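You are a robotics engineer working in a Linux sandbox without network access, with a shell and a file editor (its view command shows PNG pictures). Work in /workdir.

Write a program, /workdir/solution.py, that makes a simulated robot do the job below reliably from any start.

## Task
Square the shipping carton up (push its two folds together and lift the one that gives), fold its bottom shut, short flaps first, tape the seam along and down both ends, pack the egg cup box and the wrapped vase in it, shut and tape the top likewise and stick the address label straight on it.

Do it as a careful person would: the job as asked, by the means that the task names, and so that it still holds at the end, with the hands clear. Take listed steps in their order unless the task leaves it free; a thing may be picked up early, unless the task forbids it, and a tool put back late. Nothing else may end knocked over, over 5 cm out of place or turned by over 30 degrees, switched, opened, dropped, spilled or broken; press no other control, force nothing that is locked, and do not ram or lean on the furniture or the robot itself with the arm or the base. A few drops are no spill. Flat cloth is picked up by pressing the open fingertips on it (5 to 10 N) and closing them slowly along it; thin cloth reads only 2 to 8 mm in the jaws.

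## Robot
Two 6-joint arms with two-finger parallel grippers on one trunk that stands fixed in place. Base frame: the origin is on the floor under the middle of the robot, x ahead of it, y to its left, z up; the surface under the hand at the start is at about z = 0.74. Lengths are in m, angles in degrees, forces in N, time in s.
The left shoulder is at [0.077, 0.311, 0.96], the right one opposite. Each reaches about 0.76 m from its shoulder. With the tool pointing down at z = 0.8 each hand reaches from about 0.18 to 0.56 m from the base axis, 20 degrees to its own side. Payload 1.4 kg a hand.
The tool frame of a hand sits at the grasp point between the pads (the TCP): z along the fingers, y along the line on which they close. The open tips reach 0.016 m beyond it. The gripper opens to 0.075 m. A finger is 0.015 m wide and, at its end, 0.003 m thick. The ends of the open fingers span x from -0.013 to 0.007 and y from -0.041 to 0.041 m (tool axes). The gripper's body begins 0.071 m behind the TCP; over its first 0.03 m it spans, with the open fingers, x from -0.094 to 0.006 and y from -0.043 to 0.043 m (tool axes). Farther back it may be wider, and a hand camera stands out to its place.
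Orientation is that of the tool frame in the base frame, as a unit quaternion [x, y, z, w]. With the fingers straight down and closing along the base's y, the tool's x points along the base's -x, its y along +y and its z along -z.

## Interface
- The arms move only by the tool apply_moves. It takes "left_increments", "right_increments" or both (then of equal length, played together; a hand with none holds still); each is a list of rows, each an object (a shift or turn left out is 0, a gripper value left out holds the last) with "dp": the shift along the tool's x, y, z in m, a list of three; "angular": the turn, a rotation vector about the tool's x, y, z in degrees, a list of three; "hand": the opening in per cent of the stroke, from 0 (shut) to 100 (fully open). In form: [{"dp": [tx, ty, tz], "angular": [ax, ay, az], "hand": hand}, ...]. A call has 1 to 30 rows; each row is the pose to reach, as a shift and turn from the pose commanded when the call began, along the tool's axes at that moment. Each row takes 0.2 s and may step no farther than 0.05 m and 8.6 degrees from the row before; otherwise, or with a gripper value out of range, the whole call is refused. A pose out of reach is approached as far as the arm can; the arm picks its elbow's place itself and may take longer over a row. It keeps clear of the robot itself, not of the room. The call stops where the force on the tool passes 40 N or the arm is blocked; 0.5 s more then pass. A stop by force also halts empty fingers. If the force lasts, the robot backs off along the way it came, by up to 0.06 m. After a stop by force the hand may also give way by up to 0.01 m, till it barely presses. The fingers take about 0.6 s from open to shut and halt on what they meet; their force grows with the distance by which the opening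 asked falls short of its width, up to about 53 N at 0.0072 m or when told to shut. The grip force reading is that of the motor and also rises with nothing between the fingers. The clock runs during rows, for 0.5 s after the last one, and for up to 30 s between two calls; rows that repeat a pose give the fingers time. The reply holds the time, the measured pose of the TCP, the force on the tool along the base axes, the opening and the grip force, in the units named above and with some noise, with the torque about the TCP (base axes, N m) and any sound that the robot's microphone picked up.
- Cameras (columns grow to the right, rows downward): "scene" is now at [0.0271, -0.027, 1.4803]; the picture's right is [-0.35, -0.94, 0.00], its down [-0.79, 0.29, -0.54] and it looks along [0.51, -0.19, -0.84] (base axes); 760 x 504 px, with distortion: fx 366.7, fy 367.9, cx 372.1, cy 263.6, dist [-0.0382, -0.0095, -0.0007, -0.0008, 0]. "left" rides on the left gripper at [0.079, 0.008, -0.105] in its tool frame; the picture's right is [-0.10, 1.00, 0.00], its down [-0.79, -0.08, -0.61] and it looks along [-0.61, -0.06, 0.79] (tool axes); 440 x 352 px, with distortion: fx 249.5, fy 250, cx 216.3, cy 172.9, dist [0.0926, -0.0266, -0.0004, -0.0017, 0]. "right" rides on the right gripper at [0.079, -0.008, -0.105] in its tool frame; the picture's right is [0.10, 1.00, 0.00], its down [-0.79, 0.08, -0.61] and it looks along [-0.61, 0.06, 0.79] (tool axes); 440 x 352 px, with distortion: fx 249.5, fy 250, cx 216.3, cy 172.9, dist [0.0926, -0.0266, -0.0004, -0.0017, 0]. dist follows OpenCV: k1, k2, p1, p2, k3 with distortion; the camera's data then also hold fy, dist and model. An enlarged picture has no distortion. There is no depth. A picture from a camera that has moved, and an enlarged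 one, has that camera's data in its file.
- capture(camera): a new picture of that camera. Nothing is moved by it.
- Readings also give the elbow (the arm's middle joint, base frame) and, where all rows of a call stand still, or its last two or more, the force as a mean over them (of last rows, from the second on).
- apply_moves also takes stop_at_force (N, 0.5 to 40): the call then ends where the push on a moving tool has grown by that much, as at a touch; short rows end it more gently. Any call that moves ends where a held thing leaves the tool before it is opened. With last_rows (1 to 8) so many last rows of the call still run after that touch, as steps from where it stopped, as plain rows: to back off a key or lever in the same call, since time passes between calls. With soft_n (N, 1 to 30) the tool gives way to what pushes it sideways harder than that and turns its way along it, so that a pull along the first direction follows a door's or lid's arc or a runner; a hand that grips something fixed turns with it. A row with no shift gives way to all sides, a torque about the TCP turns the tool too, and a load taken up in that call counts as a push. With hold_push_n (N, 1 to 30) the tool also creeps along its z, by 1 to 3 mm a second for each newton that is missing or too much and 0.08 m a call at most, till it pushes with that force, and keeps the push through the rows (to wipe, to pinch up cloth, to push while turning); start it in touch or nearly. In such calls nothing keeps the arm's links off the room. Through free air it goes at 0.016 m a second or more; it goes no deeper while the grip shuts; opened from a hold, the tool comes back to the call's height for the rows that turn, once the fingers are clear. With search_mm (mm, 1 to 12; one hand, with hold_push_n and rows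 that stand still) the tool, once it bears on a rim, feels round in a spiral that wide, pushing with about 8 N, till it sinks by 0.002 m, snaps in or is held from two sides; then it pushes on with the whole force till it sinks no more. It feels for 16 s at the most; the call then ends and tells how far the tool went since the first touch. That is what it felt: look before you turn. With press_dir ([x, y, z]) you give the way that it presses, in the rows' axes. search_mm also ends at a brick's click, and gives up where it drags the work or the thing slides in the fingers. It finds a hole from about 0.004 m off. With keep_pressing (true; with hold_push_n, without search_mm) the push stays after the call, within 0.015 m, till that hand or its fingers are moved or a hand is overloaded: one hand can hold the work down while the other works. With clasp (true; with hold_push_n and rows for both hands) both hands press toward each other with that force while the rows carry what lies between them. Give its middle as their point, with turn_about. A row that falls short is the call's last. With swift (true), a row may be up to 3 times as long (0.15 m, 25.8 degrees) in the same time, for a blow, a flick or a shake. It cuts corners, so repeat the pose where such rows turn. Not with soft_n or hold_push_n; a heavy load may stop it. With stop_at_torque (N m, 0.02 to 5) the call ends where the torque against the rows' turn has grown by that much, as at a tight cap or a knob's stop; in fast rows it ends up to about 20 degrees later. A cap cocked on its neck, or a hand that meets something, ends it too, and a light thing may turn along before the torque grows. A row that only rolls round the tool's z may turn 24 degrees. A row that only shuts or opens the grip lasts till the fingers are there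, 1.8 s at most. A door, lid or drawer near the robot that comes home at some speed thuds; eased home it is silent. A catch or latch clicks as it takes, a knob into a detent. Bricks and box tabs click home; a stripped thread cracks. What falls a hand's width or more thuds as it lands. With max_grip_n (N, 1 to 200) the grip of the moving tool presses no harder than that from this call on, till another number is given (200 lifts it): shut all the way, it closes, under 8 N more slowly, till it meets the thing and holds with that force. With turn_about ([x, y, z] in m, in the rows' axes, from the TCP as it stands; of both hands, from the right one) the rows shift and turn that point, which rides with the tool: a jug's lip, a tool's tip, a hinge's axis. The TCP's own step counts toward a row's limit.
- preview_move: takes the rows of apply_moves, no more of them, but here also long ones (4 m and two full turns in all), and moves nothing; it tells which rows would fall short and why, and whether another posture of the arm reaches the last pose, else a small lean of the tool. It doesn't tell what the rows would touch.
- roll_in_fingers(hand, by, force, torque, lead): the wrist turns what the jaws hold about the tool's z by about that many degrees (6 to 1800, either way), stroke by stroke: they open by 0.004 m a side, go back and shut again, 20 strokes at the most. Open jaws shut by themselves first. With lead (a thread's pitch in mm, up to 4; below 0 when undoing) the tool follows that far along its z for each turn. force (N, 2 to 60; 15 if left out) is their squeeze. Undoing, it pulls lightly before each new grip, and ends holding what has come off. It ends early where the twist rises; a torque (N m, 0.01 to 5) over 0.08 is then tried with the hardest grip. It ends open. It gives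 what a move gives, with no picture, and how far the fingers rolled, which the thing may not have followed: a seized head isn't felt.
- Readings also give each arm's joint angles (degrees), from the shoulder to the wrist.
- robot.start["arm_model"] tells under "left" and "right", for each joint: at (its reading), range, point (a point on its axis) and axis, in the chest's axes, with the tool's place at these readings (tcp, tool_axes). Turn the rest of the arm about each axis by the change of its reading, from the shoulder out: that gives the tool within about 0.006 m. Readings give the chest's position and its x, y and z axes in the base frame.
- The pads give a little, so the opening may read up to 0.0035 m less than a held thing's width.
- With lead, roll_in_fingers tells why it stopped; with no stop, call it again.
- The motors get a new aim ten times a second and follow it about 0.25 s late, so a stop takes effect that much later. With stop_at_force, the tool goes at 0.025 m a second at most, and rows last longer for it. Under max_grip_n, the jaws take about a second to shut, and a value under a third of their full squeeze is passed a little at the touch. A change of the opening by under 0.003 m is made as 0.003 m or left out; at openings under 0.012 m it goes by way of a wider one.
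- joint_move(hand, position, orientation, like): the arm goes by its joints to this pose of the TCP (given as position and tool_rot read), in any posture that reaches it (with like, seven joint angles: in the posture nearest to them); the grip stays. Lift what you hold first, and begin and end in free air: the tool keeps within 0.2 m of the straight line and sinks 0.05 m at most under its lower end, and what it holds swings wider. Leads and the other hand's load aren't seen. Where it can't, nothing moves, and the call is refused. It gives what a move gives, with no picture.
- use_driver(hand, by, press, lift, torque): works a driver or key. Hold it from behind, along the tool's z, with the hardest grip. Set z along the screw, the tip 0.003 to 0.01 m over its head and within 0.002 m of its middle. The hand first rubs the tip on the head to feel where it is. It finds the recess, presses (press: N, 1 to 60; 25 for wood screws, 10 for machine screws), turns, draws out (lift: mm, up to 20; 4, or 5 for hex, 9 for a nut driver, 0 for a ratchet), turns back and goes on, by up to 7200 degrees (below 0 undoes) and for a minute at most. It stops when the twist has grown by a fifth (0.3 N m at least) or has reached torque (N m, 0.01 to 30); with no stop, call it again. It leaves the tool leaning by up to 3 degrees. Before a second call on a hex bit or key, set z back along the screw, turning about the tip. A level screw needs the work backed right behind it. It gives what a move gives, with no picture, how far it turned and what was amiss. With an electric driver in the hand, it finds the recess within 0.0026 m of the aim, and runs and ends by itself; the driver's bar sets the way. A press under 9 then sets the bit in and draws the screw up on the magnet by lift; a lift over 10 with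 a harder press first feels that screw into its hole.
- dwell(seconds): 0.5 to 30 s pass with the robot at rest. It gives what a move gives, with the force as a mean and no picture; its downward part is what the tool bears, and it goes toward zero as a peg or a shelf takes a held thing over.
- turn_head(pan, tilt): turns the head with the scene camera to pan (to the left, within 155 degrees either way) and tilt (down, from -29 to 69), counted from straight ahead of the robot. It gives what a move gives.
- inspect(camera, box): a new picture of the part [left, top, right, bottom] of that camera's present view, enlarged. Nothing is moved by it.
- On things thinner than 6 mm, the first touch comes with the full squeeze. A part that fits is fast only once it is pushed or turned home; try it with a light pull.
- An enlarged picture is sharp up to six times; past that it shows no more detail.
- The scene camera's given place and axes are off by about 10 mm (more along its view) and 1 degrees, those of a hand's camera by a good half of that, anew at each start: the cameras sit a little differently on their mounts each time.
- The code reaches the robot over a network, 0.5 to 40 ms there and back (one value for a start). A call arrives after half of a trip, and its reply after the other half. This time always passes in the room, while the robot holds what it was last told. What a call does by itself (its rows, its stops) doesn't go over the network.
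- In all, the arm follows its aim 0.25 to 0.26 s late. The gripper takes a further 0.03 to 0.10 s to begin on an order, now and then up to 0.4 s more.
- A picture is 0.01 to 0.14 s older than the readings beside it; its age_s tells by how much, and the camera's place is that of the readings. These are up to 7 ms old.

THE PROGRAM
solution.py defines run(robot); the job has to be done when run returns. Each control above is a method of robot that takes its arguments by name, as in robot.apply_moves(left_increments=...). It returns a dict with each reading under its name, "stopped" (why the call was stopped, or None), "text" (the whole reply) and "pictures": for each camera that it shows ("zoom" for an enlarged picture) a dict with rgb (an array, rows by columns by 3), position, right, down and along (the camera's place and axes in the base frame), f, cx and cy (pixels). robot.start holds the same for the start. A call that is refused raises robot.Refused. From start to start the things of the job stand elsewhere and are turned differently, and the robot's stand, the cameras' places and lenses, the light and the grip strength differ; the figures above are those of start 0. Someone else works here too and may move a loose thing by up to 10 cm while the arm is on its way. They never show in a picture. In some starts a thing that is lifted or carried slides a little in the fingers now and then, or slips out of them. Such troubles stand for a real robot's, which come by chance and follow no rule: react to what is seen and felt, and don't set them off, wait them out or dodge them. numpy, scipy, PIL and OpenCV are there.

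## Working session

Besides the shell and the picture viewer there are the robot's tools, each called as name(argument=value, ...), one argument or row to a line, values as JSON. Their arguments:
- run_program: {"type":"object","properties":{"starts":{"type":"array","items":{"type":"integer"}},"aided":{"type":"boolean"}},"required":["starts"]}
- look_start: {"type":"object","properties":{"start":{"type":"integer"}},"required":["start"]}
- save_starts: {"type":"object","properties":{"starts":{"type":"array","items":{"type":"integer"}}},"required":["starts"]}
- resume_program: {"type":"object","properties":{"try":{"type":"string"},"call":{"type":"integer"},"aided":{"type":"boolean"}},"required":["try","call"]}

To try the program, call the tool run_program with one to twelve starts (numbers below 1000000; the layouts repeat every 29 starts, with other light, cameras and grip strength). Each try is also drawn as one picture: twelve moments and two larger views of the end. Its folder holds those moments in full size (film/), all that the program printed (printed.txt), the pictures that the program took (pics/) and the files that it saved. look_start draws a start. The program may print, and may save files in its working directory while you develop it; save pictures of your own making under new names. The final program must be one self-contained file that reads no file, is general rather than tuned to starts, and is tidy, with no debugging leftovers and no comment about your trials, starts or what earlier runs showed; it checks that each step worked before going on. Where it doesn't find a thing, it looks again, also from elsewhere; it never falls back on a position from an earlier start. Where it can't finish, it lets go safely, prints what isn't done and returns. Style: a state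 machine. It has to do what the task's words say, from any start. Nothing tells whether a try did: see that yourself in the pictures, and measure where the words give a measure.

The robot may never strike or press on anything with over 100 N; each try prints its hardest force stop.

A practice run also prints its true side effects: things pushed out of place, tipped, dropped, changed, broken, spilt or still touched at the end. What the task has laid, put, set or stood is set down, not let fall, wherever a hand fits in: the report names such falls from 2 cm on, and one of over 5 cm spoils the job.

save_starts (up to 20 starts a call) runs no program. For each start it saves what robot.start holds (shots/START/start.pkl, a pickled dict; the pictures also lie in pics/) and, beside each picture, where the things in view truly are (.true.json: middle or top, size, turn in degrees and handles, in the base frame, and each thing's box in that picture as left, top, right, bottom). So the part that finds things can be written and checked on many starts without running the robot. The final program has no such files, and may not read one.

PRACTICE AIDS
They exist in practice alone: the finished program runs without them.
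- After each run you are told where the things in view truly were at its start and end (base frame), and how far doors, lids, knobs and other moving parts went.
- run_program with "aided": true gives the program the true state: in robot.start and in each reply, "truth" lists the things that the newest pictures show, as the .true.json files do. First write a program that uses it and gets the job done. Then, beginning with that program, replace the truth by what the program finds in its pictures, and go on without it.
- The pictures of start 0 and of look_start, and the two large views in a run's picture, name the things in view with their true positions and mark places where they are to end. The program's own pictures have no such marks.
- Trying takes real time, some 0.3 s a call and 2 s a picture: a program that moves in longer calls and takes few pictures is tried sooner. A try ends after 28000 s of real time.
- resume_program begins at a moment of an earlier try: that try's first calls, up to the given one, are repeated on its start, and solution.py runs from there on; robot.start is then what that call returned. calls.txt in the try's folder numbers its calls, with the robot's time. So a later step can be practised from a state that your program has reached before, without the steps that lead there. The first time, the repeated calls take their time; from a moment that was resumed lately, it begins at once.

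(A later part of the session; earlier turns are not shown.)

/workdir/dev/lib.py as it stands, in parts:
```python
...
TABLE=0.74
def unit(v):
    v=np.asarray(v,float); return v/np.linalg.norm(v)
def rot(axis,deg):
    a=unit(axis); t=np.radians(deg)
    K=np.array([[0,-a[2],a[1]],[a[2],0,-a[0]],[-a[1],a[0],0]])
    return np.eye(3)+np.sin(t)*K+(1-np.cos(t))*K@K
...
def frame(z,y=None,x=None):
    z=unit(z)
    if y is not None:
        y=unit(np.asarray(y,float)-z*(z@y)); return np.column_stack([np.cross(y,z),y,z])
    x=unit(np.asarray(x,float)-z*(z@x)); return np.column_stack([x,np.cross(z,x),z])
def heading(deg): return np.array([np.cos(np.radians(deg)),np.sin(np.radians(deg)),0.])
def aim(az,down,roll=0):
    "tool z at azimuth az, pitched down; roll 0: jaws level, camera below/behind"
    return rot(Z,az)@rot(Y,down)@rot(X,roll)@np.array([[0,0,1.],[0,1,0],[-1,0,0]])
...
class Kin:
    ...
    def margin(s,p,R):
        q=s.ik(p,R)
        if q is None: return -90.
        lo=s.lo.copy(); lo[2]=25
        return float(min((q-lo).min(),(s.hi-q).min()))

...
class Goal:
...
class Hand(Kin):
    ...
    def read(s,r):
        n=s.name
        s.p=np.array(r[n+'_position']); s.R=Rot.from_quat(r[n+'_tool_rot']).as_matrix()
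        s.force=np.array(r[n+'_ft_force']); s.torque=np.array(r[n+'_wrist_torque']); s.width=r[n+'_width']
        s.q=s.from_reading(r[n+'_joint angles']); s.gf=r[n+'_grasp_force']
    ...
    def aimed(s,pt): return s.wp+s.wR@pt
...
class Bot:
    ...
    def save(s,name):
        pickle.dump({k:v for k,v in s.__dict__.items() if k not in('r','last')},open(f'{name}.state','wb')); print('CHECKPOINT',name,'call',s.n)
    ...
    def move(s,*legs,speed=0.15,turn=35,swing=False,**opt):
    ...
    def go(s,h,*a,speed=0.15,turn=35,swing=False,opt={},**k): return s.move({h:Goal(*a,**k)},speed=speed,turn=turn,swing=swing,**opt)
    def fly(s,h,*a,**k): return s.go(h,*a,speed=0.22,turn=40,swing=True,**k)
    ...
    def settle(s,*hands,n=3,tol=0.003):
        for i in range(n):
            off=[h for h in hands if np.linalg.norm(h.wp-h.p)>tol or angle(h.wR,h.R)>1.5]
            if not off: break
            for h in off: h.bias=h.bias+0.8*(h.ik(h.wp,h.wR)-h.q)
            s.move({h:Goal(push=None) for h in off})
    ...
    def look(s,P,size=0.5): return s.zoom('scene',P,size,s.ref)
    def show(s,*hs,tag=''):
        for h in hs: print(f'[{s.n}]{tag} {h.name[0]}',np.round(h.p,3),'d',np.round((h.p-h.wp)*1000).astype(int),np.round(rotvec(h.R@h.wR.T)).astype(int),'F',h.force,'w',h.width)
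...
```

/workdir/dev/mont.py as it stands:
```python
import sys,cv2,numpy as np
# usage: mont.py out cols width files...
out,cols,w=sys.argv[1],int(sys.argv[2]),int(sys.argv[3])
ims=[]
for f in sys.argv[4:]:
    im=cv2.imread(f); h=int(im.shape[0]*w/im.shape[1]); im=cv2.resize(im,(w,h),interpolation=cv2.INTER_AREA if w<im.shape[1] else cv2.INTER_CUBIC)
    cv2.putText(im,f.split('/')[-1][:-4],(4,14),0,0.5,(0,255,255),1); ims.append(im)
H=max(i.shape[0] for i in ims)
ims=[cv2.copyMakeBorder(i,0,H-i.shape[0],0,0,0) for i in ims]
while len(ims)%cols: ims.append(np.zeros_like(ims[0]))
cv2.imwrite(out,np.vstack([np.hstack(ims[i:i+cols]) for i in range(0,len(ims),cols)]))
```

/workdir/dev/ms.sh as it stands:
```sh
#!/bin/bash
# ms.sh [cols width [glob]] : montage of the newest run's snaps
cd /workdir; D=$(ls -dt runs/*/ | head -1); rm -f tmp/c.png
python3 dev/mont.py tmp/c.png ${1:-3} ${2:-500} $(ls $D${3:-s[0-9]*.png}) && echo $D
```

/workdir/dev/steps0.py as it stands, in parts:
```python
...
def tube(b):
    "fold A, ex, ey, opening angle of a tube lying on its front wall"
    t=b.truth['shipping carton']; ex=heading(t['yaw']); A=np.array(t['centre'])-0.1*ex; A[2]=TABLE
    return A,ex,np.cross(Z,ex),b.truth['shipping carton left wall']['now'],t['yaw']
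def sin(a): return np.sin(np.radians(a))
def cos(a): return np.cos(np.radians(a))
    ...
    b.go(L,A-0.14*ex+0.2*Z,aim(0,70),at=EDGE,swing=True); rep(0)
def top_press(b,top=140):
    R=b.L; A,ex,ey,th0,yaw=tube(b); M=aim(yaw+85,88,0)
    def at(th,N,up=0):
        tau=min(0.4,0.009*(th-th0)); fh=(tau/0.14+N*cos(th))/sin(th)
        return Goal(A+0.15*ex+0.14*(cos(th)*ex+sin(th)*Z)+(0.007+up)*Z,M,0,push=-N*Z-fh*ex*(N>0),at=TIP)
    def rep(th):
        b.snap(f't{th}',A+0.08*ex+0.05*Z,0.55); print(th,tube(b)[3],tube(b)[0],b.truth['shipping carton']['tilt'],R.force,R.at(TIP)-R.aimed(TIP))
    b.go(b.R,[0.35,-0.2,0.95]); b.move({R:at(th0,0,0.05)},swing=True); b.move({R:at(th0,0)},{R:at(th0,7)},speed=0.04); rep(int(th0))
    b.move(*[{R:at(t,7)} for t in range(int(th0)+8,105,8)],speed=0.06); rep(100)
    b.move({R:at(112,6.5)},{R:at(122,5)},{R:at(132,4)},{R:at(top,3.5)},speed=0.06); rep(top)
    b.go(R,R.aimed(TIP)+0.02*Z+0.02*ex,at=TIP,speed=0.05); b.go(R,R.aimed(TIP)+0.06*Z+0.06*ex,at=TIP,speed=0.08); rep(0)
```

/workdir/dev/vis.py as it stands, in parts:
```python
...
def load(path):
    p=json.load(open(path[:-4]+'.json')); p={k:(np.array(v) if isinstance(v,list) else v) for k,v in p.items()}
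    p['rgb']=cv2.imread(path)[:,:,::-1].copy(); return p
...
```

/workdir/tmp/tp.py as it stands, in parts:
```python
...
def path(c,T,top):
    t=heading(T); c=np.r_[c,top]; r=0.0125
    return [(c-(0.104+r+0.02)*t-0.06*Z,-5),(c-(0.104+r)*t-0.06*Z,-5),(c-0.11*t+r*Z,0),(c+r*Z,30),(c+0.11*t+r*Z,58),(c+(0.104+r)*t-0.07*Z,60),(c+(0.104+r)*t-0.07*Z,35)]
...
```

resume_program(
  try="029_start0",
  call=87,
  aided=true,
)

```text
start 0: the program ran to its end; ended at 174 s after 26 calls; force stops 0; side effects: none; picture: runs/030_start0/film.png
truly, at the start (base frame, m): shipping carton middle [0.418, -0.008, 0.742], turned -100.0 degrees; egg cup box middle [0.435, 0.176, 0.763], turned -57.0 degrees; shipping carton inside top [0.372, 0.001, 0.813], turned -100.0 degrees; wrapped vase middle [0.605, 0.137, 0.762], turned 7.0 degrees; address label middle [0.317, -0.351, 0.815], turned -76.0 degrees; shipping carton back bottom flap middle [0.305, -0.129, 0.751], turned to 0.0 degrees (shut 90.0, open 0.0); shipping carton back wall middle [0.393, -0.146, 0.751], turned to 178.0 degrees (shut 90.0, open 0.0); shipping carton front bottom flap middle [0.331, 0.008, 0.742], turned to 0.0 degrees (shut 90.0, open 0.0); shipping carton left bottom flap middle [0.34, 0.037, 0.748], turned to 0.0 degrees (shut 90.0, open 0.0); shipping carton back top flap middle [0.48, -0.162, 0.751], turned to 0.0 degrees (shut 90.0, open 0.0); label feeder middle [0.342, -0.344, 0.777], turned -76.0 degrees; shipping carton left wall middle [0.424, 0.022, 0.748], turned to 2.0 degrees (shut 90.0, open 0.0); shipping carton front top flap middle [0.506, -0.024, 0.742], turned to 0.0 degrees (shut 90.0, open 0.0); shipping carton left top flap middle [0.507, 0.006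, 0.748], turned to 0.0 degrees (shut 90.0, open 0.0); red tape gun middle [0.593, -0.413, 0.769], turned 114.0 degrees
truly, at the end (base frame, m): shipping carton middle [0.427, 0.315, 0.742], turned -100.0 degrees; egg cup box middle [0.322, 0.5, 0.763], turned -35.0 degrees; shipping carton inside top [0.381, 0.323, 0.813], turned -100.0 degrees; wrapped vase middle [0.516, 0.473, 0.762], turned 25.0 degrees; address label middle [0.317, -0.351, 0.815], turned -76.0 degrees; shipping carton back wall middle [0.41, 0.213, 0.84], turned to 137.7 degrees (shut 90.0, open 0.0); shipping carton back top flap middle [0.498, 0.198, 0.84], turned to 0.0 degrees (shut 90.0, open 0.0); shipping carton back bottom flap middle [0.323, 0.228, 0.84], turned to 0.0 degrees (shut 90.0, open 0.0); shipping carton right wall middle [0.402, 0.164, 0.789], turned to 42.3 degrees (shut 90.0, open 0.0); shipping carton right top flap middle [0.486, 0.15, 0.789], turned to -0.0 degrees (shut 90.0, open 0.0); shipping carton right bottom flap middle [0.318, 0.178, 0.789], turned to -0.0 degrees (shut 90.0, open 0.0); label feeder middle [0.342, -0.344, 0.777], turned -76.0 degrees; shipping carton left wall middle [0.435, 0.364, 0.792], turned to 42.3 degrees (shut 90.0, open 0.0); shipping carton left top flap middle [0.519, 0.35, 0.792], turned to 0.0 degrees (shut 90.0, open 0.0); shipping carton front bottom flap middle [0.34, 0.33, 0.742], turned to 0.4 degrees (shut 90.0, open 0.0); shipping carton left bottom flap middle [0.352, 0.378, 0.792], turned to 0.0 degrees (shut 90.0, open 0.0)
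truly, parts that move: shipping carton back bottom flap turns from 90 (shut) to 0 (open) degrees: 0 at the start, 0 to 0 on the way, 0 at the end; shipping carton back wall turns from 90 (shut) to 0 (open) degrees: 178 at the start, 55.9 to 178 on the way, 137.7 at the end; shipping carton front bottom flap turns from 90 (shut) to 0 (open) degrees: 0 at the start, 0 to 0.4 on the way, 0.4 at the end; shipping carton left bottom flap turns from 90 (shut) to 0 (open) degrees: 0 at the start, 0 to 0 on the way, 0 at the end; shipping carton back top flap turns from 90 (shut) to 0 (open) degrees: 0 at the start, 0 to 0 on the way, 0 at the end; shipping carton left wall turns from 90 (shut) to 0 (open) degrees: 2 at the start, 2 to 124.1 on the way, 42.3 at the end; shipping carton front top flap turns from 90 (shut) to 0 (open) degrees: 0 at the start, 0 to 0.4 on the way, 0.4 at the end; shipping carton left top flap turns from 90 (shut) to 0 (open) degrees: 0 at the start, 0 to 0 on the way, 0 at the end
41 40.8 [0.4376 0.2828 0.74  ] 0 [-1.  -3.8  1.2] [0.0085 0.0012 0.0125]
90 102.9 [0.4184 0.2865 0.74  ] 1 [-0.5 -4.4  0.7] [0.0038 0.0205 0.016 ]
122 124.1 [0.4199 0.285  0.74  ] 1 [-0.6 -5.7  0.1] [0.0073 0.0024 0.0145]
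0 65.3 [0.4206 0.2848 0.74  ] 0 [ 0.8  2.2 -0.7] [ 0.003   0.0011 -0.0018]
CHECKPOINT over call 102
65 58.6 [0.4236 0.3048 0.74  ] 0 [ 0.4 -1.1  1.9] [ 0.0019  0.0049 -0.0065]
100 54.7 [0.4296 0.3368 0.74  ] 0 [ 2.3 -1.6 -0.4] [ 0.0055  0.0079 -0.0181]
140 39.7 [0.4444 0.4135 0.74  ] 0 [-0.2 -1.   2. ] [ 0.0033 -0.0019 -0.0001]
0 42.3 [0.4444 0.4135 0.74  ] 0 [-0.8  0.5 -1.2] [ 0.0083 -0.0041  0.0029]
CHECKPOINT square call 113
```

```bash
cd /workdir
python3 - <<'E'
import json,glob
for i in range(29):
    T={}
    for f in glob.glob(f'shots/{i}/pics/*.true.json'):
        for t in json.load(open(f))['things']: T[t['name']]=t
    s=f'{i:2d}'
    for n in ['shipping carton','label feeder','red tape gun','leaflet','egg cup box','wrapped vase']:
        t=T.get(n); s+=' |'+(' %5.2f %5.2f %4d'%(t['centre'][0],t['centre'][1],t['yaw']) if t else ' '*17)
    print(s)
E
```

```text
 0 |  0.42 -0.01 -100 |  0.34 -0.34  -76 |  0.59 -0.41  114 |                  |  0.43  0.18  -57 |  0.60  0.14    7
 1 |                  |  0.46 -0.31  -94 |                  |                  |  0.33  0.20   35 |  0.55  0.22 -168
 2 |                  |  0.48 -0.27  -66 |                  |                  |  0.46  0.31  -47 |  0.64  0.29  -44
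 3 |  0.38  0.11  -62 |  0.48 -0.25  -94 |                  |                  |  0.61  0.07  -48 |  0.53  0.31   -8
 4 |  0.49  0.05 -115 |  0.37 -0.27 -122 |  0.69 -0.30   97 |                  |  0.27  0.15   38 |  0.48  0.30  -72
 5 |  0.41  0.05 -106 |  0.42 -0.29  -69 |                  |                  |  0.39  0.23  174 |  0.55  0.29   92
 6 |                  |  0.37 -0.35  -78 |                  |                  |  0.39  0.19  121 |  0.58  0.26   35
 7 |  0.50  0.10  -82 |  0.41 -0.28 -101 |                  |                  |  0.36  0.28    3 |  0.54  0.33  -61
 8 |  0.50  0.05  -82 |  0.54 -0.33  -97 |                  |                  |  0.55  0.25    0 |  0.70  0.06   71
 9 |  0.44  0.01  -73 |  0.49 -0.34  -78 |                  |                  |  0.36  0.19   15 |  0.53  0.26   42
10 |  0.45  0.06  -88 |  0.44 -0.28 -106 |                  |                  |  0.45  0.23 -111 |  0.60  0.26 -113
11 |  0.30  0.06  -13 |  0.39 -0.28 -110 |                  |                  |  0.36  0.27   95 |  0.60  0.22  -48
12 |  0.50  0.05 -104 |  0.42 -0.27 -117 |                  |                  |  0.53  0.28 -112 |  0.64  0.23  -83
13 |  0.45  0.05  -70 |  0.46 -0.29  -88 |                  |  0.74  0.18  -88 |  0.41  0.30  102 |  0.53  0.33 -139
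14 |                  |  0.46 -0.27  -58 |                  |                  |  0.43  0.34 -148 |  0.58  0.31  -15
15 |  0.42 -0.00 -103 |  0.39 -0.32  -98 |  0.56 -0.42  102 |                  |  0.48  0.16 -175 |  0.60  0.18   80
16 |  0.49  0.03  -78 |  0.47 -0.34  -81 |                  |                  |  0.30  0.18 -130 |  0.48  0.29   62
17 |  0.46  0.04  -74 |  0.47 -0.33 -109 |                  |                  |  0.38  0.22  103 |  0.59  0.21   24
18 |                  |  0.41 -0.33  -94 |                  |                  |  0.46  0.15 -177 |  0.61  0.17   83
19 |                  |  0.40 -0.37 -108 |  0.65 -0.44   73 |                  |  0.41  0.18  115 |  0.62  0.22   57
20 |                  |  0.38 -0.33 -106 |                  |                  |  0.54  0.18 -159 |  0.68  0.14 -114
21 |  0.42  0.07 -127 |  0.38 -0.26  -73 |                  |                  |  0.45  0.31   74 |  0.61  0.33   83
22 |  0.44 -0.06   23 |  0.51 -0.29  -92 |                  |                  |  0.51  0.19  -20 |  0.64  0.32  -45
23 |                  |  0.52 -0.21  -84 |                  |                  |  0.70  0.18  -89 |  0.36  0.33  170
24 |  0.46  0.09  -97 |  0.37 -0.28 -115 |                  |                  |  0.47  0.29   46 |  0.63  0.26  -90
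25 |  0.49  0.04 -106 |  0.43 -0.33 -103 |                  |                  |  0.48  0.25  -19 |  0.59  0.33  103
26 |  0.50  0.15  -67 |  0.52 -0.23  -92 |                  |                  |  0.51  0.34   75 |  0.69  0.34  -55
27 |  0.44  0.09  -99 |  0.41 -0.26  -86 |                  |                  |  0.45  0.29  144 |  0.60  0.31  -64
28 |  0.34  0.06  -70 |  0.37 -0.25  -71 |                  |                  |  0.57  0.19 -115 |  0.51  0.33  -64
```

```bash
cd /workdir; python3 - <<'E'
s=open('dev/steps0.py').read()
i=s.index('def top_press')
s=s[:i]+'''def shove(b,to):
    L=b.L; A,ex,ey,th0,yaw=tube(b); M=rot(ey,-15)@aim(-90,90,0); to=np.r_[to,TABLE]; turn=rot(Z,-90-yaw)
    M=rot(Z,yaw+90)@aim(-90,65,0)
    b.fly(L,A-0.05*ex+0.1*Z,M,100,at=TIP); b.go(L,A-0.02*ex+0.018*Z,at=TIP); b.go(L,A+0.01*ex+0.018*Z,at=TIP,speed=0.06)
    b.go(L,to+0.008*(turn@ex)+0.018*Z,turn@M,at=TIP,speed=0.08); b.go(L,to+0.05*Y+0.05*Z,at=TIP)
def vfold(b,top=150):
    L,R=b.L,b.R; A,ex,ey,th0,yaw=tube(b); B=A+0.202*ex+0.002*Z
    ML=rot(ey,-58)@aim(yaw+90,62,0); EDGE=np.array([-0.003,0.003,0.016]); half=0.022
    def push(th,gap=0,k=1):
        w=cos(th)*ex+sin(th)*Z; C=B+0.142*w; be=th/2; d=-cos(be)*ex-sin(be)*Z
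        fd=-unit(0.2*ex+0.14*w) if th<100 else -cos(fb:=min(88,42+1.5*(th-100)))*ex-sin(fb)*Z
        tau=min(0.45,0.009*(th-th0)+0.05); F=k*fd*tau/(0.14*np.linalg.norm(np.cross(w,fd)))
        return Goal(C+(half*cos(be)/sin(be)-gap)*d,rot(ey,90-be)@aim(yaw+90,78,0),2*half/0.075*100,push=F,at=TIP)
    g=push(th0,0.06,0)
    b.move({L:Goal(A-0.04*ex+0.06*Z,ML,0,at=EDGE),R:Goal(g.p+0.05*Z,g.R,g.grip,at=TIP)},swing=True,speed=0.22,turn=40)
    b.move({L:Goal(A-0.015*ex+0.015*Z,at=EDGE),R:g}); b.settle(L,R)
    b.go(L,A-0.012*ex,at=EDGE,speed=0.03); b.go(L,at=EDGE,push=-8*Z)
    def rep(th):
        b.snap(f'v{th}',A+0.08*ex+0.05*Z,0.55); print(th,tube(b)[3],tube(b)[0],b.truth['shipping carton']['tilt'],R.force,R.at(TIP)-R.aimed(TIP))
    B=B-0.012*ex
    b.move({R:push(th0)},speed=0.05); rep(int(th0))
    b.move(*[{R:push(t)} for t in np.linspace(th0,118,6)[1:]],speed=0.08); rep(118)
    b.move({R:push(126),L:Goal(A-0.014*ex+0.004*Z,at=EDGE)},{R:push(132),L:Goal(A-0.08*ex+0.01*Z,at=EDGE)},{R:push(140),L:Goal(A-0.16*ex+0.03*Z,at=EDGE)},{R:push(top)},speed=0.1); rep(top)
    b.move(*[{R:push(t,0,f)} for t,f in((135,0.6),(120,0.3),(105,0))],{R:push(95,0.06,0)},speed=0.08); rep(0)
'''
open('dev/steps0.py','w').write(s)
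E
cat > dev/exp.py <<'E'
from lib import *
from steps0 import *
def run(robot):
    b=Bot(robot,'/workdir/runs/030_start0/over.state'); L,R=b.L,b.R
    b.go(R,[0.33,-0.25,0.95],aim(0,70),swing=True)
    shove(b,[0.40,0.12]); b.look([0.4,0,0.8],0.6); print(tube(b)); b.save('shoved')
    if L.gf==0 and b.truth['shipping carton']['centre'][1]>0.1: b.truth['shipping carton'].update(centre=[0.4,0.02,0.742],yaw=-90)
    vfold(b); b.save('square')
E
python3 dev/dry.py 2>&1 | grep -v '^[0-9]'
```

```text
line 63 left margin 5 [0.4278 0.339  0.8535] [ 11.  32.  93.  66. -24. 113.]
Traceback (most recent call last):
  File "/workdir/dev/dry.py", line 28, in <module>
    exp.run(Fake()); print('dry ok')
    ~~~~~~~^^^^^^^^
  File "/workdir/dev/exp.py", line 8, in run
    vfold(b); b.save('square')
    ~~~~~^^^
  File "/workdir/dev/steps0.py", line 82, in vfold
    b.move({R:push(126),L:Goal(A-0.014*ex+0.004*Z,at=EDGE)},{R:push(132),L:Goal(A-0.08*ex+0.01*Z,at=EDGE)},{R:push(140),L:Goal(A-0.16*ex+0.03*Z,at=EDGE)},{R:push(top)},speed=0.1); rep(top)
    ~~~~~~^^^^^^^^^^^^^^^^^^^^^^^^^^^^^^^^^^^^^^^^^^^^^^^^^^^^^^^^^^^^^^^^^^^^^^^^^^^^^^^^^^^^^^^^^^^^^^^^^^^^^^^^^^^^^^^^^^^^^^^^^^^^^^^^^^^^^^^^^^^^^^^^^^^^^^^^^^^^^^^^^^^^^^^^
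  File "/workdir/dev/lib.py", line 120, in move
    if q1 is None: raise RuntimeError('unreachable %s %s'%(h.name,p1))
                   ^^^^^^^^^^^^^^^^^^^^^^^^^^^^^^^^^^^^^^^^^^^^^^^^^^^
RuntimeError: unreachable right [0.4042 0.2025 0.8405]
```

```bash
cd /workdir; sed -i 's/if L.gf==0 and b.truth/if b.truth/' dev/exp.py; sed -i 's/M=rot(Z,yaw+90)@aim(-90,65,0)/M=rot(Z,yaw+90)@aim(-90,50,0)/' dev/steps0.py; python3 dev/dry.py 2>&1 | grep -v '^[0-9]' | tail -5
```

```text
line 63 left margin 1 [0.4357 0.3508 0.8597] [ 18.  40.  82.  77. -36. 117.]
line 63 left margin 1 [0.4309 0.3352 0.8228] [ 16.  41.  88.  69. -36. 117.]
line 63 left margin 2 [0.4321 0.3056 0.7746] [ 12.  44.  97.  54. -38. 116.]
dry ok
```

```bash
cd /workdir; sed -i 's/M=rot(Z,yaw+90)@aim(-90,50,0)/M=rot(Z,yaw+90)@aim(-90,60,180)/' dev/steps0.py; python3 dev/dry.py 2>&1 | grep -v '^[0-9]' | tail -5
```

```text
dry ok
```

resume_program(
  try="030_start0",
  call=102,
  aided=true,
)

```text
start 0: the program ran to its end; ended at 191 s after 22 calls; force stops 0; side effects: none; picture: runs/031_start0/film.png
truly, at the start (base frame, m): shipping carton middle [0.418, -0.008, 0.742], turned -100.0 degrees; egg cup box middle [0.435, 0.176, 0.763], turned -57.0 degrees; shipping carton inside top [0.372, 0.001, 0.813], turned -100.0 degrees; wrapped vase middle [0.605, 0.137, 0.762], turned 7.0 degrees; address label middle [0.317, -0.351, 0.815], turned -76.0 degrees; shipping carton back bottom flap middle [0.305, -0.129, 0.751], turned to 0.0 degrees (shut 90.0, open 0.0); shipping carton back wall middle [0.393, -0.146, 0.751], turned to 178.0 degrees (shut 90.0, open 0.0); shipping carton front bottom flap middle [0.331, 0.008, 0.742], turned to 0.0 degrees (shut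 90.0, open 0.0); shipping carton left bottom flap middle [0.34, 0.037, 0.748], turned to 0.0 degrees (shut 90.0, open 0.0); shipping carton back top flap middle [0.48, -0.162, 0.751], turned to 0.0 degrees (shut 90.0, open 0.0); label feeder middle [0.342, -0.344, 0.777], turned -76.0 degrees; shipping carton left wall middle [0.424, 0.022, 0.748], turned to 2.0 degrees (shut 90.0, open 0.0); shipping carton front top flap middle [0.506, -0.024, 0.742], turned to 0.0 degrees (shut 90.0, open 0.0); shipping carton left top flap middle [0.507, 0.006, 0.748], turned to 0.0 degrees (shut 90.0, open 0.0); red tape gun middle [0.593, -0.413, 0.769], turned 114.0 degrees
truly, at the end (base frame, m): shipping carton middle [0.4, 0.039, 0.742], turned -91.0 degrees; egg cup box middle [0.322, 0.5, 0.763], turned -35.0 degrees; shipping carton inside top [0.353, 0.04, 0.813], turned -91.0 degrees; wrapped vase middle [0.516, 0.472, 0.762], turned 25.0 degrees; address label middle [0.317, -0.351, 0.815], turned -76.0 degrees; shipping carton right wall middle [0.399, -0.073, 0.813], turned to 81.1 degrees (shut 90.0, open 0.0); shipping carton back wall middle [0.4, 0.018, 0.884], turned to 98.9 degrees (shut 90.0, open 0.0); shipping carton right bottom flap middle [0.314, -0.072, 0.812], turned to -0.0 degrees (shut 90.0, open 0.0); shipping carton back bottom flap middle [0.311, 0.019, 0.884], turned to 0.0 degrees (shut 90.0, open 0.0); shipping carton left wall middle [0.401, 0.13, 0.813], turned to 81.1 degrees (shut 90.0, open 0.0); shipping carton right top flap middle [0.484, -0.074, 0.812], turned to -0.0 degrees (shut 90.0, open 0.0); shipping carton back top flap middle [0.489, 0.017, 0.884], turned to 0.0 degrees (shut 90.0, open 0.0); shipping carton left bottom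 flap middle [0.316, 0.131, 0.813], turned to 0.1 degrees (shut 90.0, open 0.0); shipping carton left top flap middle [0.486, 0.13, 0.813], turned to 0.0 degrees (shut 90.0, open 0.0); shipping carton front bottom flap middle [0.312, 0.04, 0.742], turned to 0.4 degrees (shut 90.0, open 0.0); label feeder middle [0.342, -0.344, 0.777], turned -76.0 degrees
truly, parts that move: shipping carton back bottom flap turns from 90 (shut) to 0 (open) degrees: 0 at the start, 0 to 0 on the way, 0 at the end; shipping carton back wall turns from 90 (shut) to 0 (open) degrees: 178 at the start, 45 to 178 on the way, 98.9 at the end; shipping carton front bottom flap turns from 90 (shut) to 0 (open) degrees: 0 at the start, 0 to 0.4 on the way, 0.4 at the end; shipping carton left bottom flap turns from 90 (shut) to 0 (open) degrees: 0 at the start, 0 to 0.1 on the way, 0.1 at the end; shipping carton back top flap turns from 90 (shut) to 0 (open) degrees: 0 at the start, 0 to 0 on the way, 0 at the end; shipping carton left wall turns from 90 (shut) to 0 (open) degrees: 2 at the start, 2 to 135 on the way, 81.1 at the end; shipping carton front top flap turns from 90 (shut) to 0 (open) degrees: 0 at the start, 0 to 0 on the way, 0 at the end; shipping carton left top flap turns from 90 (shut) to 0 (open) degrees: 0 at the start, 0 to 0 on the way, 0 at the end
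(array([0.3967, 0.113 , 0.74  ]), array([-0.0175, -0.9998,  0.    ]), array([ 0.9998, -0.0175,  0.    ]), 60.2, -91.0)
CHECKPOINT shoved call 109
60 67.6 [0.397 0.123 0.74 ] 0 [0.2 0.3 0.7] [0.0016 0.0023 0.0149]
118 116.6 [0.3987 0.123  0.74  ] 5 [-2.7 -1.2  0.2] [-0.0023 -0.0018  0.0153]
150 135.0 [0.4047 0.152  0.74  ] 0 [-1.9 -1.9  2.5] [-0.0005  0.0018  0.0294]
0 81.1 [0.4017 0.139  0.74  ] 0 [ 0.9 -0.3 -0.3] [ 0.0013 -0.0039  0.0105]
CHECKPOINT square call 124
```

```bash
cd /workdir; cat > tmp/t1.py <<'E'
import sys; sys.path.insert(0,'/workdir/dev')
from lib import *
L,R=Hand('left'),Hand('right')
def pose(n,ey,pitch,g,flip):
    u=np.cos(np.radians(pitch))*ey-np.sin(np.radians(pitch))*Z
    z=np.sin(np.radians(g))*u+np.cos(np.radians(g))*n
    return frame(z,x=flip*u)
for yaw in(-90,-60):
  ex=heading(yaw); ey=np.cross(Z,ex)
  for cx,cy in((0.36,0),(0.42,0),(0.48,0)):
    for g in(20,30,40):
      for flip in(1,-1):
        out=''
        for h,n in((L,ex),(R,-ex)):
          ms=[]
          for pitch in range(-30,121,15):
            M=pose(n,ey,pitch,g,flip)
            ms.append(min(h.margin(np.array([cx,cy,z])-0.103*n-M@TIP,M) for z in(0.812,0.9)))
          out+=' | '+' '.join('%3d'%max(m,-9) for m in ms)
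        print(yaw,cx,g,'%2d'%flip,out)
E
python3 tmp/t1.py
```

```text
-90 0.36 20  1  |  -9  -9  -9  -9  -9  13  21  21  19  17  15 |  -9  -9  -9  -9  -9  13  21  21  19  17  15
-90 0.36 20 -1  |  -9  -9  -9  -9   6  19  19  18  18  17  17 |  -9  -9  -9  -9   6  19  19  18  18  17  17
-90 0.36 30  1  |  -9  -9  -9  -9  -9  11  19  30  29  26  22 |  -9  -9  -9  -9  -9  11  19  30  29  26  22
-90 0.36 30 -1  |  -9  -9  -9  -9   2  23  22  21  21  21  22 |  -9  -9  -9  -9   2  23  22  21  21  21  22
-90 0.36 40  1  |  -9  -9  -9  -9  -9   9  19  32  40  34  15 |  -9  -9  -9  -9  -9   9  19  32  40  34  15
-90 0.36 40 -1  |  -9  -9  -9  -9  -2  19  19  19  19  20  21 |  -9  -9  -9  -9  -2  19  19  19  19  20  21
-90 0.42 20  1  |  -9  -9  -9  -9   4  24  22  20  18  17  15 |  -9  -9  -9  -9   4  24  22  20  18  17  15
-90 0.42 20 -1  |  -9  -9  -9   1  19  19  18  18  18  17  17 |  -9  -9  -9   1  19  19  18  18  18  17  17
-90 0.42 30  1  |  -9  -9  -9  -9   3  25  34  32  29  26  10 |  -9  -9  -9  -9   3  25  34  32  29  26  10
-90 0.42 30 -1  |  -9  -9  -9  -4  16  23  23  22  22  22  17 |  -9  -9  -9  -4  16  23  23  22  22  22  17
-90 0.42 40  1  |  -9  -9  -9  -9   4  23  33  43  39  25   3 |  -9  -9  -9  -9   4  23  33  43  39  25   3
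-90 0.42 40 -1  |  -9  -9  -9  -9  13  22  21  20  20  21  11 |  -9  -9  -9  -9  13  22  21  20  20  21  11
-90 0.48 20  1  |  -9  -9  -9  -2  18  23  21  20  18  17   3 |  -9  -9  -9  -2  18  23  21  20  18  17   3
-90 0.48 20 -1  |  -9  -9  -2  14  19  19  18  18  18  17  13 |  -9  -9  -2  14  19  19  18  18  18  17  13
-90 0.48 30  1  |  -9  -9  -9  -6  17  36  33  31  29  20  -8 |  -9  -9  -9  -6  17  36  33  31  29  20  -8
-90 0.48 30 -1  |  -9  -9  -8   9  25  24  23  23  23  23   5 |  -9  -9  -8   9  25  24  23  23  23  23   5
-90 0.48 40  1  |  -9  -9  -9  -8  18  37  44  42  38  13  -9 |  -9  -9  -9  -8  18  37  44  42  38  13  -9
-90 0.48 40 -1  |  -9  -9  -9   3  24  23  22  21  21  20  -2 |  -9  -9  -9   3  24  23  22  21  21  20  -2
-60 0.36 20  1  |  -9  -9  -9  -9  -9  -9  -9  -7   3   7  12 |  -9  -9  -9  -9  -9  -9  -9  -9  -9  -9  -9
-60 0.36 20 -1  |  -9  -9  -9  -9  -9  -9  -9  -9  -9  -9  -9 |  -9  -9  -9  -7   3   3  -1  -8  -9  -9  -9
-60 0.36 30  1  |  -9  -9  -9  -9  -9  -9   1   4   8  14  20 |  -9  -9  -9  -9  -9  -9  -9  -9  -5  -9  -9
-60 0.36 30 -1  |  -9  -9  -9  -9  -9  -9  -9  -9  -9  -9  -9 |  -9  -9  -2   6  12  18  22   9  -3  -9  -9
-60 0.36 40  1  |  -9  -9  -9  -9  -4   6   7  11  17  23  30 |  -9  -9  -9  11   2   0   0   3   3  -9  -9
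-60 0.36 40 -1  |  -9  -9  -9  -9  -9  -9  -9  -9  -9  -9  -9 |  -9  -9  -9  14  19  25  31  21   4  -9  -9
-60 0.42 20  1  |  -9  -9  -9  -9  -9  -9  -4   9  16  21  26 |  -9  -9  -9  -9  -9  -9  -9  -9  -9  -9  -9
-60 0.42 20 -1  |  -9  -9  -9  -9  -9  -9  -9  -9  -9  -9  -9 |  -9  -9  -9  -9  -9  -9  -9  -9  -9  -9  -9
-60 0.42 30  1  |  -9  -9  -9  -9  -9   0  11  16  22  28  33 |  -9  -9  -8  -9  -9  -9  -9  -9  -9  -9  -9
-60 0.42 30 -1  |  -9  -9  -9  -9  -9  -9  -9  -9  -9  -9  -9 |  -9  -9   1   5  12  18   7  -9  -9  -9  -9
-60 0.42 40  1  |  -9  -9  -9  -9  -1  14  17  23  30  37  37 |  -9  -9  -9   9   0  -3  -2   0  -9  -9  -9
-60 0.42 40 -1  |  -9  -9  -9  -9  -9  -9  -9  -9  -9  -9  -9 |  -9  -9   3  13  19  25  27   7  -9  -9  -9
-60 0.48 20  1  |  -9  -9  -9  -9  -9  -4   9  21  30  35  30 |  -9  -9  -9  -9  -9  -9  -9  -9  -9  -9  -9
-60 0.48 20 -1  |  -9  -9  -9  -9  -9  -9  -9  -9  -9  -9  -9 |  -9  -9  -9  -9  -9  -9  -9  -9  -9  -9  -9
-60 0.48 30  1  |  -9  -9  -9  -9  -7  11  24  29  36  41  32 |  -9  -9   1  -9  -9  -9  -9  -9  -9  -9  -9
-60 0.48 30 -1  |  -9  -9  -9  -9  -9  -5  -9  -9  -9  -9  -9 |  -9  -9   1   5  12  -9  -9  -9  -9  -9  -9
-60 0.48 40  1  |  -9  -9  -9  -9   6  24  29  35  44  46  36 |  -9  -9  -2   7  -3  -6  -5  -9  -9  -9  -9
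-60 0.48 40 -1  |  -9  -9  -9  -9  -9  -6  -9  -9  -9  -9  -9 |  -9  -9  10  13  18  25   1  -9  -9  -9  -9
```

```bash
cd /workdir; cat >> dev/steps0.py <<'E'
def turn_box(b,c,yaw,to,yaw_to,g=24,f=4.5,clear=0.16):
    "clasp the short walls at c, turn the near end up, set down with that point at `to`"
    L,R=b.L,b.R; c=np.array(c,float); to=np.array(to,float)
    def leg(c,yaw,pitch,gap=0,f=0,grip=90):
        ex=heading(yaw); u=cos(pitch)*np.cross(Z,ex)-sin(pitch)*Z; out={}
        for h,n in((L,ex),(R,-ex)):
            out[h]=Goal(c-(0.105+gap)*n,frame(sin(g)*u+cos(g)*n,x=-u),grip,push=f*n,at=TIP)
        return out
    b.move(leg(c+0.1*Z,yaw,45,0.04),swing=True,speed=0.22,turn=40); b.move(leg(c,yaw,28,0.03)); b.settle(L,R)
    b.move(leg(c,yaw,28),leg(c,yaw,28,0,f),speed=0.04); b.show(L,R); b.snap('clasp',c,0.7)
    hi=np.r_[(c+to)[:2]/2,TABLE+clear]; ym=(yaw+yaw_to)/2
    b.move(leg(c+0.03*Z,yaw,32,0,f),leg(hi,ym,55,0,f),leg(hi,ym,75,0,f),leg(np.r_[to[:2],hi[2]],yaw_to,97,0,f),leg(to+0.02*Z,yaw_to,118,0,f),speed=0.1,turn=25); b.show(L,R); b.snap('turned',to,0.7); print(b.tr('shipping carton'))
    b.move(leg(to-0.004*Z,yaw_to,118,0,f),leg(to,yaw_to,118),leg(to,yaw_to,118,0.03),speed=0.04); b.move(leg(to+0.05*Z,yaw_to,80,0.08))
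    b.snap('down',to,0.7); print(b.tr('shipping carton'))
E
python3 - <<'E'
s=open('/workdir/dev/steps0.py').read()
s=s.replace("{R:push(top)},speed=0.1); rep(top)\n","""{R:push(top)},speed=0.1)
    for i in range(3):
        low=R.at(TIP)[2]-push(top).p[2]
        if low<0.003: break
        b.go(R,R.aimed(TIP)-0.9*low*Z,at=TIP,push=None,speed=0.05)
    rep(top)
""")
open('/workdir/dev/steps0.py','w').write(s)
E
cat > dev/exp.py <<'E'
from lib import *
from steps0 import *
def run(robot):
    b=Bot(robot,'/workdir/runs/031_start0/shoved.state'); L,R=b.L,b.R
    vfold(b,144); b.go(R,[0.33,-0.25,0.95],aim(0,70),swing=True); b.look([0.4,0,0.8],0.6); b.save('square')
    A,ex,ey,th,yaw=tube(b); print(th)
    turn_box(b,A+0.1*ex+0.072*Z,yaw,[0.42,0,TABLE+0.123],-90); b.save('stood')
E
python3 dev/dry.py 2>&1 | grep -v '^[0-9]' | tail -5
```

```text
line 98 right margin 5 [ 0.3925 -0.0978  0.8168] [  6.  56. 137. -83.  60.  95.]
{'centre': [0.395, 0.013, 0.742], 'yaw': -91.0, 'tilt': 0, 'foot_top_z': [0.74, 0.743], 'size': [0.2, 0.106, 0.004]}
{'centre': [0.395, 0.013, 0.742], 'yaw': -91.0, 'tilt': 0, 'foot_top_z': [0.74, 0.743], 'size': [0.2, 0.106, 0.004]}
dry ok
```

resume_program(
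  try="031_start0",
  call=109,
  aided=true,
)

```text
start 0: the program ran to its end; ended at 215 s after 32 calls; force stops 0; side effects: none; picture: runs/032_start0/film.png
truly, at the start (base frame, m): shipping carton middle [0.418, -0.008, 0.742], turned -100.0 degrees; egg cup box middle [0.435, 0.176, 0.763], turned -57.0 degrees; shipping carton inside top [0.372, 0.001, 0.813], turned -100.0 degrees; wrapped vase middle [0.605, 0.137, 0.762], turned 7.0 degrees; address label middle [0.317, -0.351, 0.815], turned -76.0 degrees; shipping carton back bottom flap middle [0.305, -0.129, 0.751], turned to 0.0 degrees (shut 90.0, open 0.0); shipping carton back wall middle [0.393, -0.146, 0.751], turned to 178.0 degrees (shut 90.0, open 0.0); shipping carton front bottom flap middle [0.331, 0.008, 0.742], turned to 0.0 degrees (shut 90.0, open 0.0); shipping carton left bottom flap middle [0.34, 0.037, 0.748], turned to 0.0 degrees (shut 90.0, open 0.0); shipping carton back top flap middle [0.48, -0.162, 0.751], turned to 0.0 degrees (shut 90.0, open 0.0); label feeder middle [0.342, -0.344, 0.777], turned -76.0 degrees; shipping carton left wall middle [0.424, 0.022, 0.748], turned to 2.0 degrees (shut 90.0, open 0.0); shipping carton front top flap middle [0.506, -0.024, 0.742], turned to 0.0 degrees (shut 90.0, open 0.0); shipping carton left top flap middle [0.507, 0.006, 0.748], turned to 0.0 degrees (shut 90.0, open 0.0); red tape gun middle [0.593, -0.413, 0.769], turned 114.0 degrees
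truly, at the end (base frame, m): egg cup box middle [0.322, 0.5, 0.763], turned -35.0 degrees; wrapped vase middle [0.516, 0.472, 0.762], turned 25.0 degrees; address label middle [0.317, -0.351, 0.815], turned -76.0 degrees; shipping carton left wall middle [0.371, 0.13, 0.814], turned to 87.5 degrees (shut 90.0, open 0.0); shipping carton left top flap middle [0.456, 0.125, 0.814], turned to 0.0 degrees (shut 90.0, open 0.0); shipping carton right wall middle [0.361, -0.074, 0.814], turned to 87.5 degrees (shut 90.0, open 0.0); shipping carton right top flap middle [0.446, -0.078, 0.813], turned to -0.0 degrees (shut 90.0, open 0.0); shipping carton left bottom flap middle [0.286, 0.134, 0.814], turned to 0.2 degrees (shut 90.0, open 0.0); shipping carton back wall middle [0.366, 0.025, 0.885], turned to 92.5 degrees (shut 90.0, open 0.0); shipping carton back top flap middle [0.454, 0.021, 0.885], turned to 1.3 degrees (shut 90.0, open 0.0); shipping carton right bottom flap middle [0.276, -0.07, 0.813], turned to -0.0 degrees (shut 90.0, open 0.0); label feeder middle [0.342, -0.344, 0.777], turned -76.0 degrees; shipping carton back bottom flap middle [0.277, 0.029, 0.885], turned to 0.1 degrees (shut 90.0, open 0.0); shipping carton front top flap middle [0.455, 0.026, 0.743], turned to 1.3 degrees (shut 90.0, open 0.0); shipping carton front bottom flap middle [0.277, 0.035, 0.742], turned to 0.4 degrees (shut 90.0, open 0.0); red tape gun middle [0.593, -0.413, 0.769], turned 114.0 degrees
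truly, parts that move: shipping carton back bottom flap turns from 90 (shut) to 0 (open) degrees: 0 at the start, 0 to 0.1 on the way, 0.1 at the end; shipping carton back wall turns from 90 (shut) to 0 (open) degrees: 178 at the start, 45 to 178 on the way, 92.5 at the end; shipping carton front bottom flap turns from 90 (shut) to 0 (open) degrees: 0 at the start, 0 to 0.4 on the way, 0.4 at the end; shipping carton left bottom flap turns from 90 (shut) to 0 (open) degrees: 0 at the start, 0 to 0.2 on the way, 0.2 at the end; shipping carton back top flap turns from 90 (shut) to 0 (open) degrees: 0 at the start, 0 to 5.4 on the way, 1.3 at the end; shipping carton left wall turns from 90 (shut) to 0 (open) degrees: 2 at the start, 2 to 135 on the way, 87.5 at the end; shipping carton front top flap turns from 90 (shut) to 0 (open) degrees: 0 at the start, 0 to 2.9 on the way, 1.3 at the end; shipping carton left top flap turns from 90 (shut) to 0 (open) degrees: 0 at the start, 0 to 0 on the way, 0 at the end
60 67.7 [0.397 0.124 0.74 ] 0 [ 0.7 -1.8  1.5] [0.0035 0.0026 0.0149]
118 117.0 [0.397 0.124 0.74 ] 5 [-1.2 -1.8 -0.3] [-0.0003 -0.0011  0.0139]
144 135.0 [0.4   0.149 0.74 ] 0 [-4.5 -7.2 22.9] [-0.0016  0.0048  0.0609]
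0 87.5 [0.4   0.144 0.74 ] 0 [ 1.   0.1 -0.2] [ 0.0034 -0.0015  0.0115]
CHECKPOINT square call 129
87.5
[135] l [0.399 0.163 0.813] d [ 5 -1 -2] [ 1 -1  0] F [-0.8  3.3  1.1] w 0.0671
[135] r [ 0.387 -0.077  0.814] d [-8 -2 -1] [0 0 1] F [-0.5 -1.8  1.7] w 0.0672
[137] l [0.428 0.114 0.907] d [ 5 -6 18] [-1 -3 -2] F [-1.6 -0.3  2.2] w 0.0671
[137] r [ 0.407 -0.12   0.907] d [-16   0  18] [4 2 1] F [-2.4  1.6  0.3] w 0.0671
{'centre': [0.365, 0.031, 0.742], 'yaw': -94.0, 'tilt': 0, 'foot_top_z': [0.74, 0.743], 'size': [0.2, 0.106, 0.004]}
{'centre': [0.366, 0.031, 0.742], 'yaw': -93.0, 'tilt': 0, 'foot_top_z': [0.74, 0.743], 'size': [0.2, 0.106, 0.004]}
CHECKPOINT stood call 141
```

```bash
cd /workdir; dev/ms.sh 3 500
```

```text
runs/032_start0/
```

View /workdir/tmp/c.png

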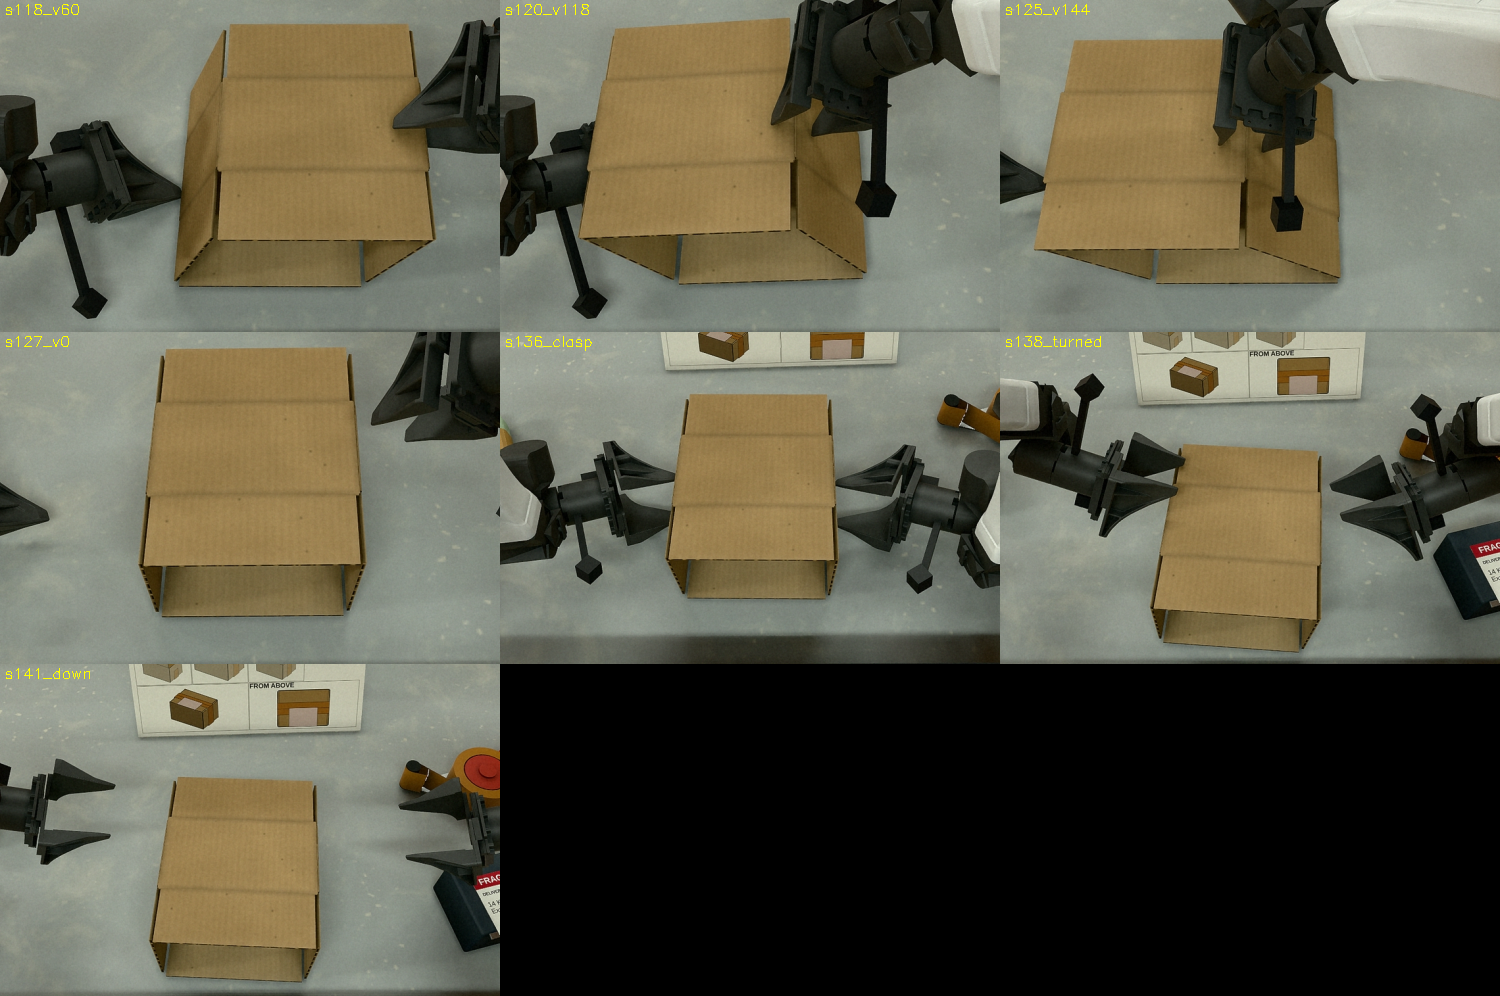

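```bash
cd /workdir
python3 - <<'E'
s=open('/workdir/dev/steps0.py').read()
s=s[:s.index('def turn_box')]+'''def turn_box(b,c,yaw,far,to,yaw_to,g=24,f=9,dbg=True):
    "pinch the short walls at c, `far` before the edge that stays down; roll the near end up; set down over `to`"
    L,R=b.L,b.R; c=np.array(c,float); h0=c[2]-TABLE; to=np.r_[to,TABLE+far]
    def leg(c,yaw,pitch,gap=0,f=0):
        ex=heading(yaw); u=cos(pitch)*np.cross(Z,ex)-sin(pitch)*Z; out={}
        for h,n in((L,ex),(R,-ex)):
            out[h]=Goal(c-(0.105+gap)*n,frame(sin(g)*u+cos(g)*n,x=-u),0,push=f*n+(f>0)*0.3*Z,at=TIP)
        return out
    b.move(leg(c+0.1*Z,yaw,50,0.04),swing=True,speed=0.22,turn=40); b.move(leg(c,yaw,35,0.03)); b.settle(L,R)
    b.move(leg(c,yaw,35),leg(c,yaw,35,0,f),speed=0.04); b.show(L,R)
    r=np.hypot(far,h0); a0=np.degrees(np.arctan2(h0,far))
    for part in((10,20,30,45),(60,75,90)):
        b.move(*[leg(np.r_[(c+(to-c)*a/90)[:2],TABLE+r*sin(a0+a)+0.004],yaw+(yaw_to-yaw)*a/90,35+a*0.92,0,f) for a in part],speed=0.08,turn=25)
        if dbg: b.show(L,R); b.snap('turn',to,0.7); print(b.tr('shipping carton'))
    b.move(leg(to-0.003*Z,yaw_to,118,0,f),leg(to,yaw_to,118),leg(to,yaw_to,118,0.03),speed=0.04); b.move(leg(to+0.03*Z,yaw_to,80,0.08))
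    b.snap('down',to,0.7); print(b.tr('shipping carton'),b.angles())
'''
open('/workdir/dev/steps0.py','w').write(s)
E
cat > dev/exp.py <<'E'
from lib import *
from steps0 import *
def run(robot):
    b=Bot(robot,'/workdir/runs/032_start0/square.state'); L,R=b.L,b.R
    A,ex,ey,th,yaw=tube(b); print(th)
    turn_box(b,A+0.1*ex+0.072*Z-0.032*ey,yaw,0.155,[0.41,0],-90); b.save('stood')
E
python3 dev/dry.py 2>&1 | grep -v '^[0-9{]' | tail -5
```

```text
dry ok
```

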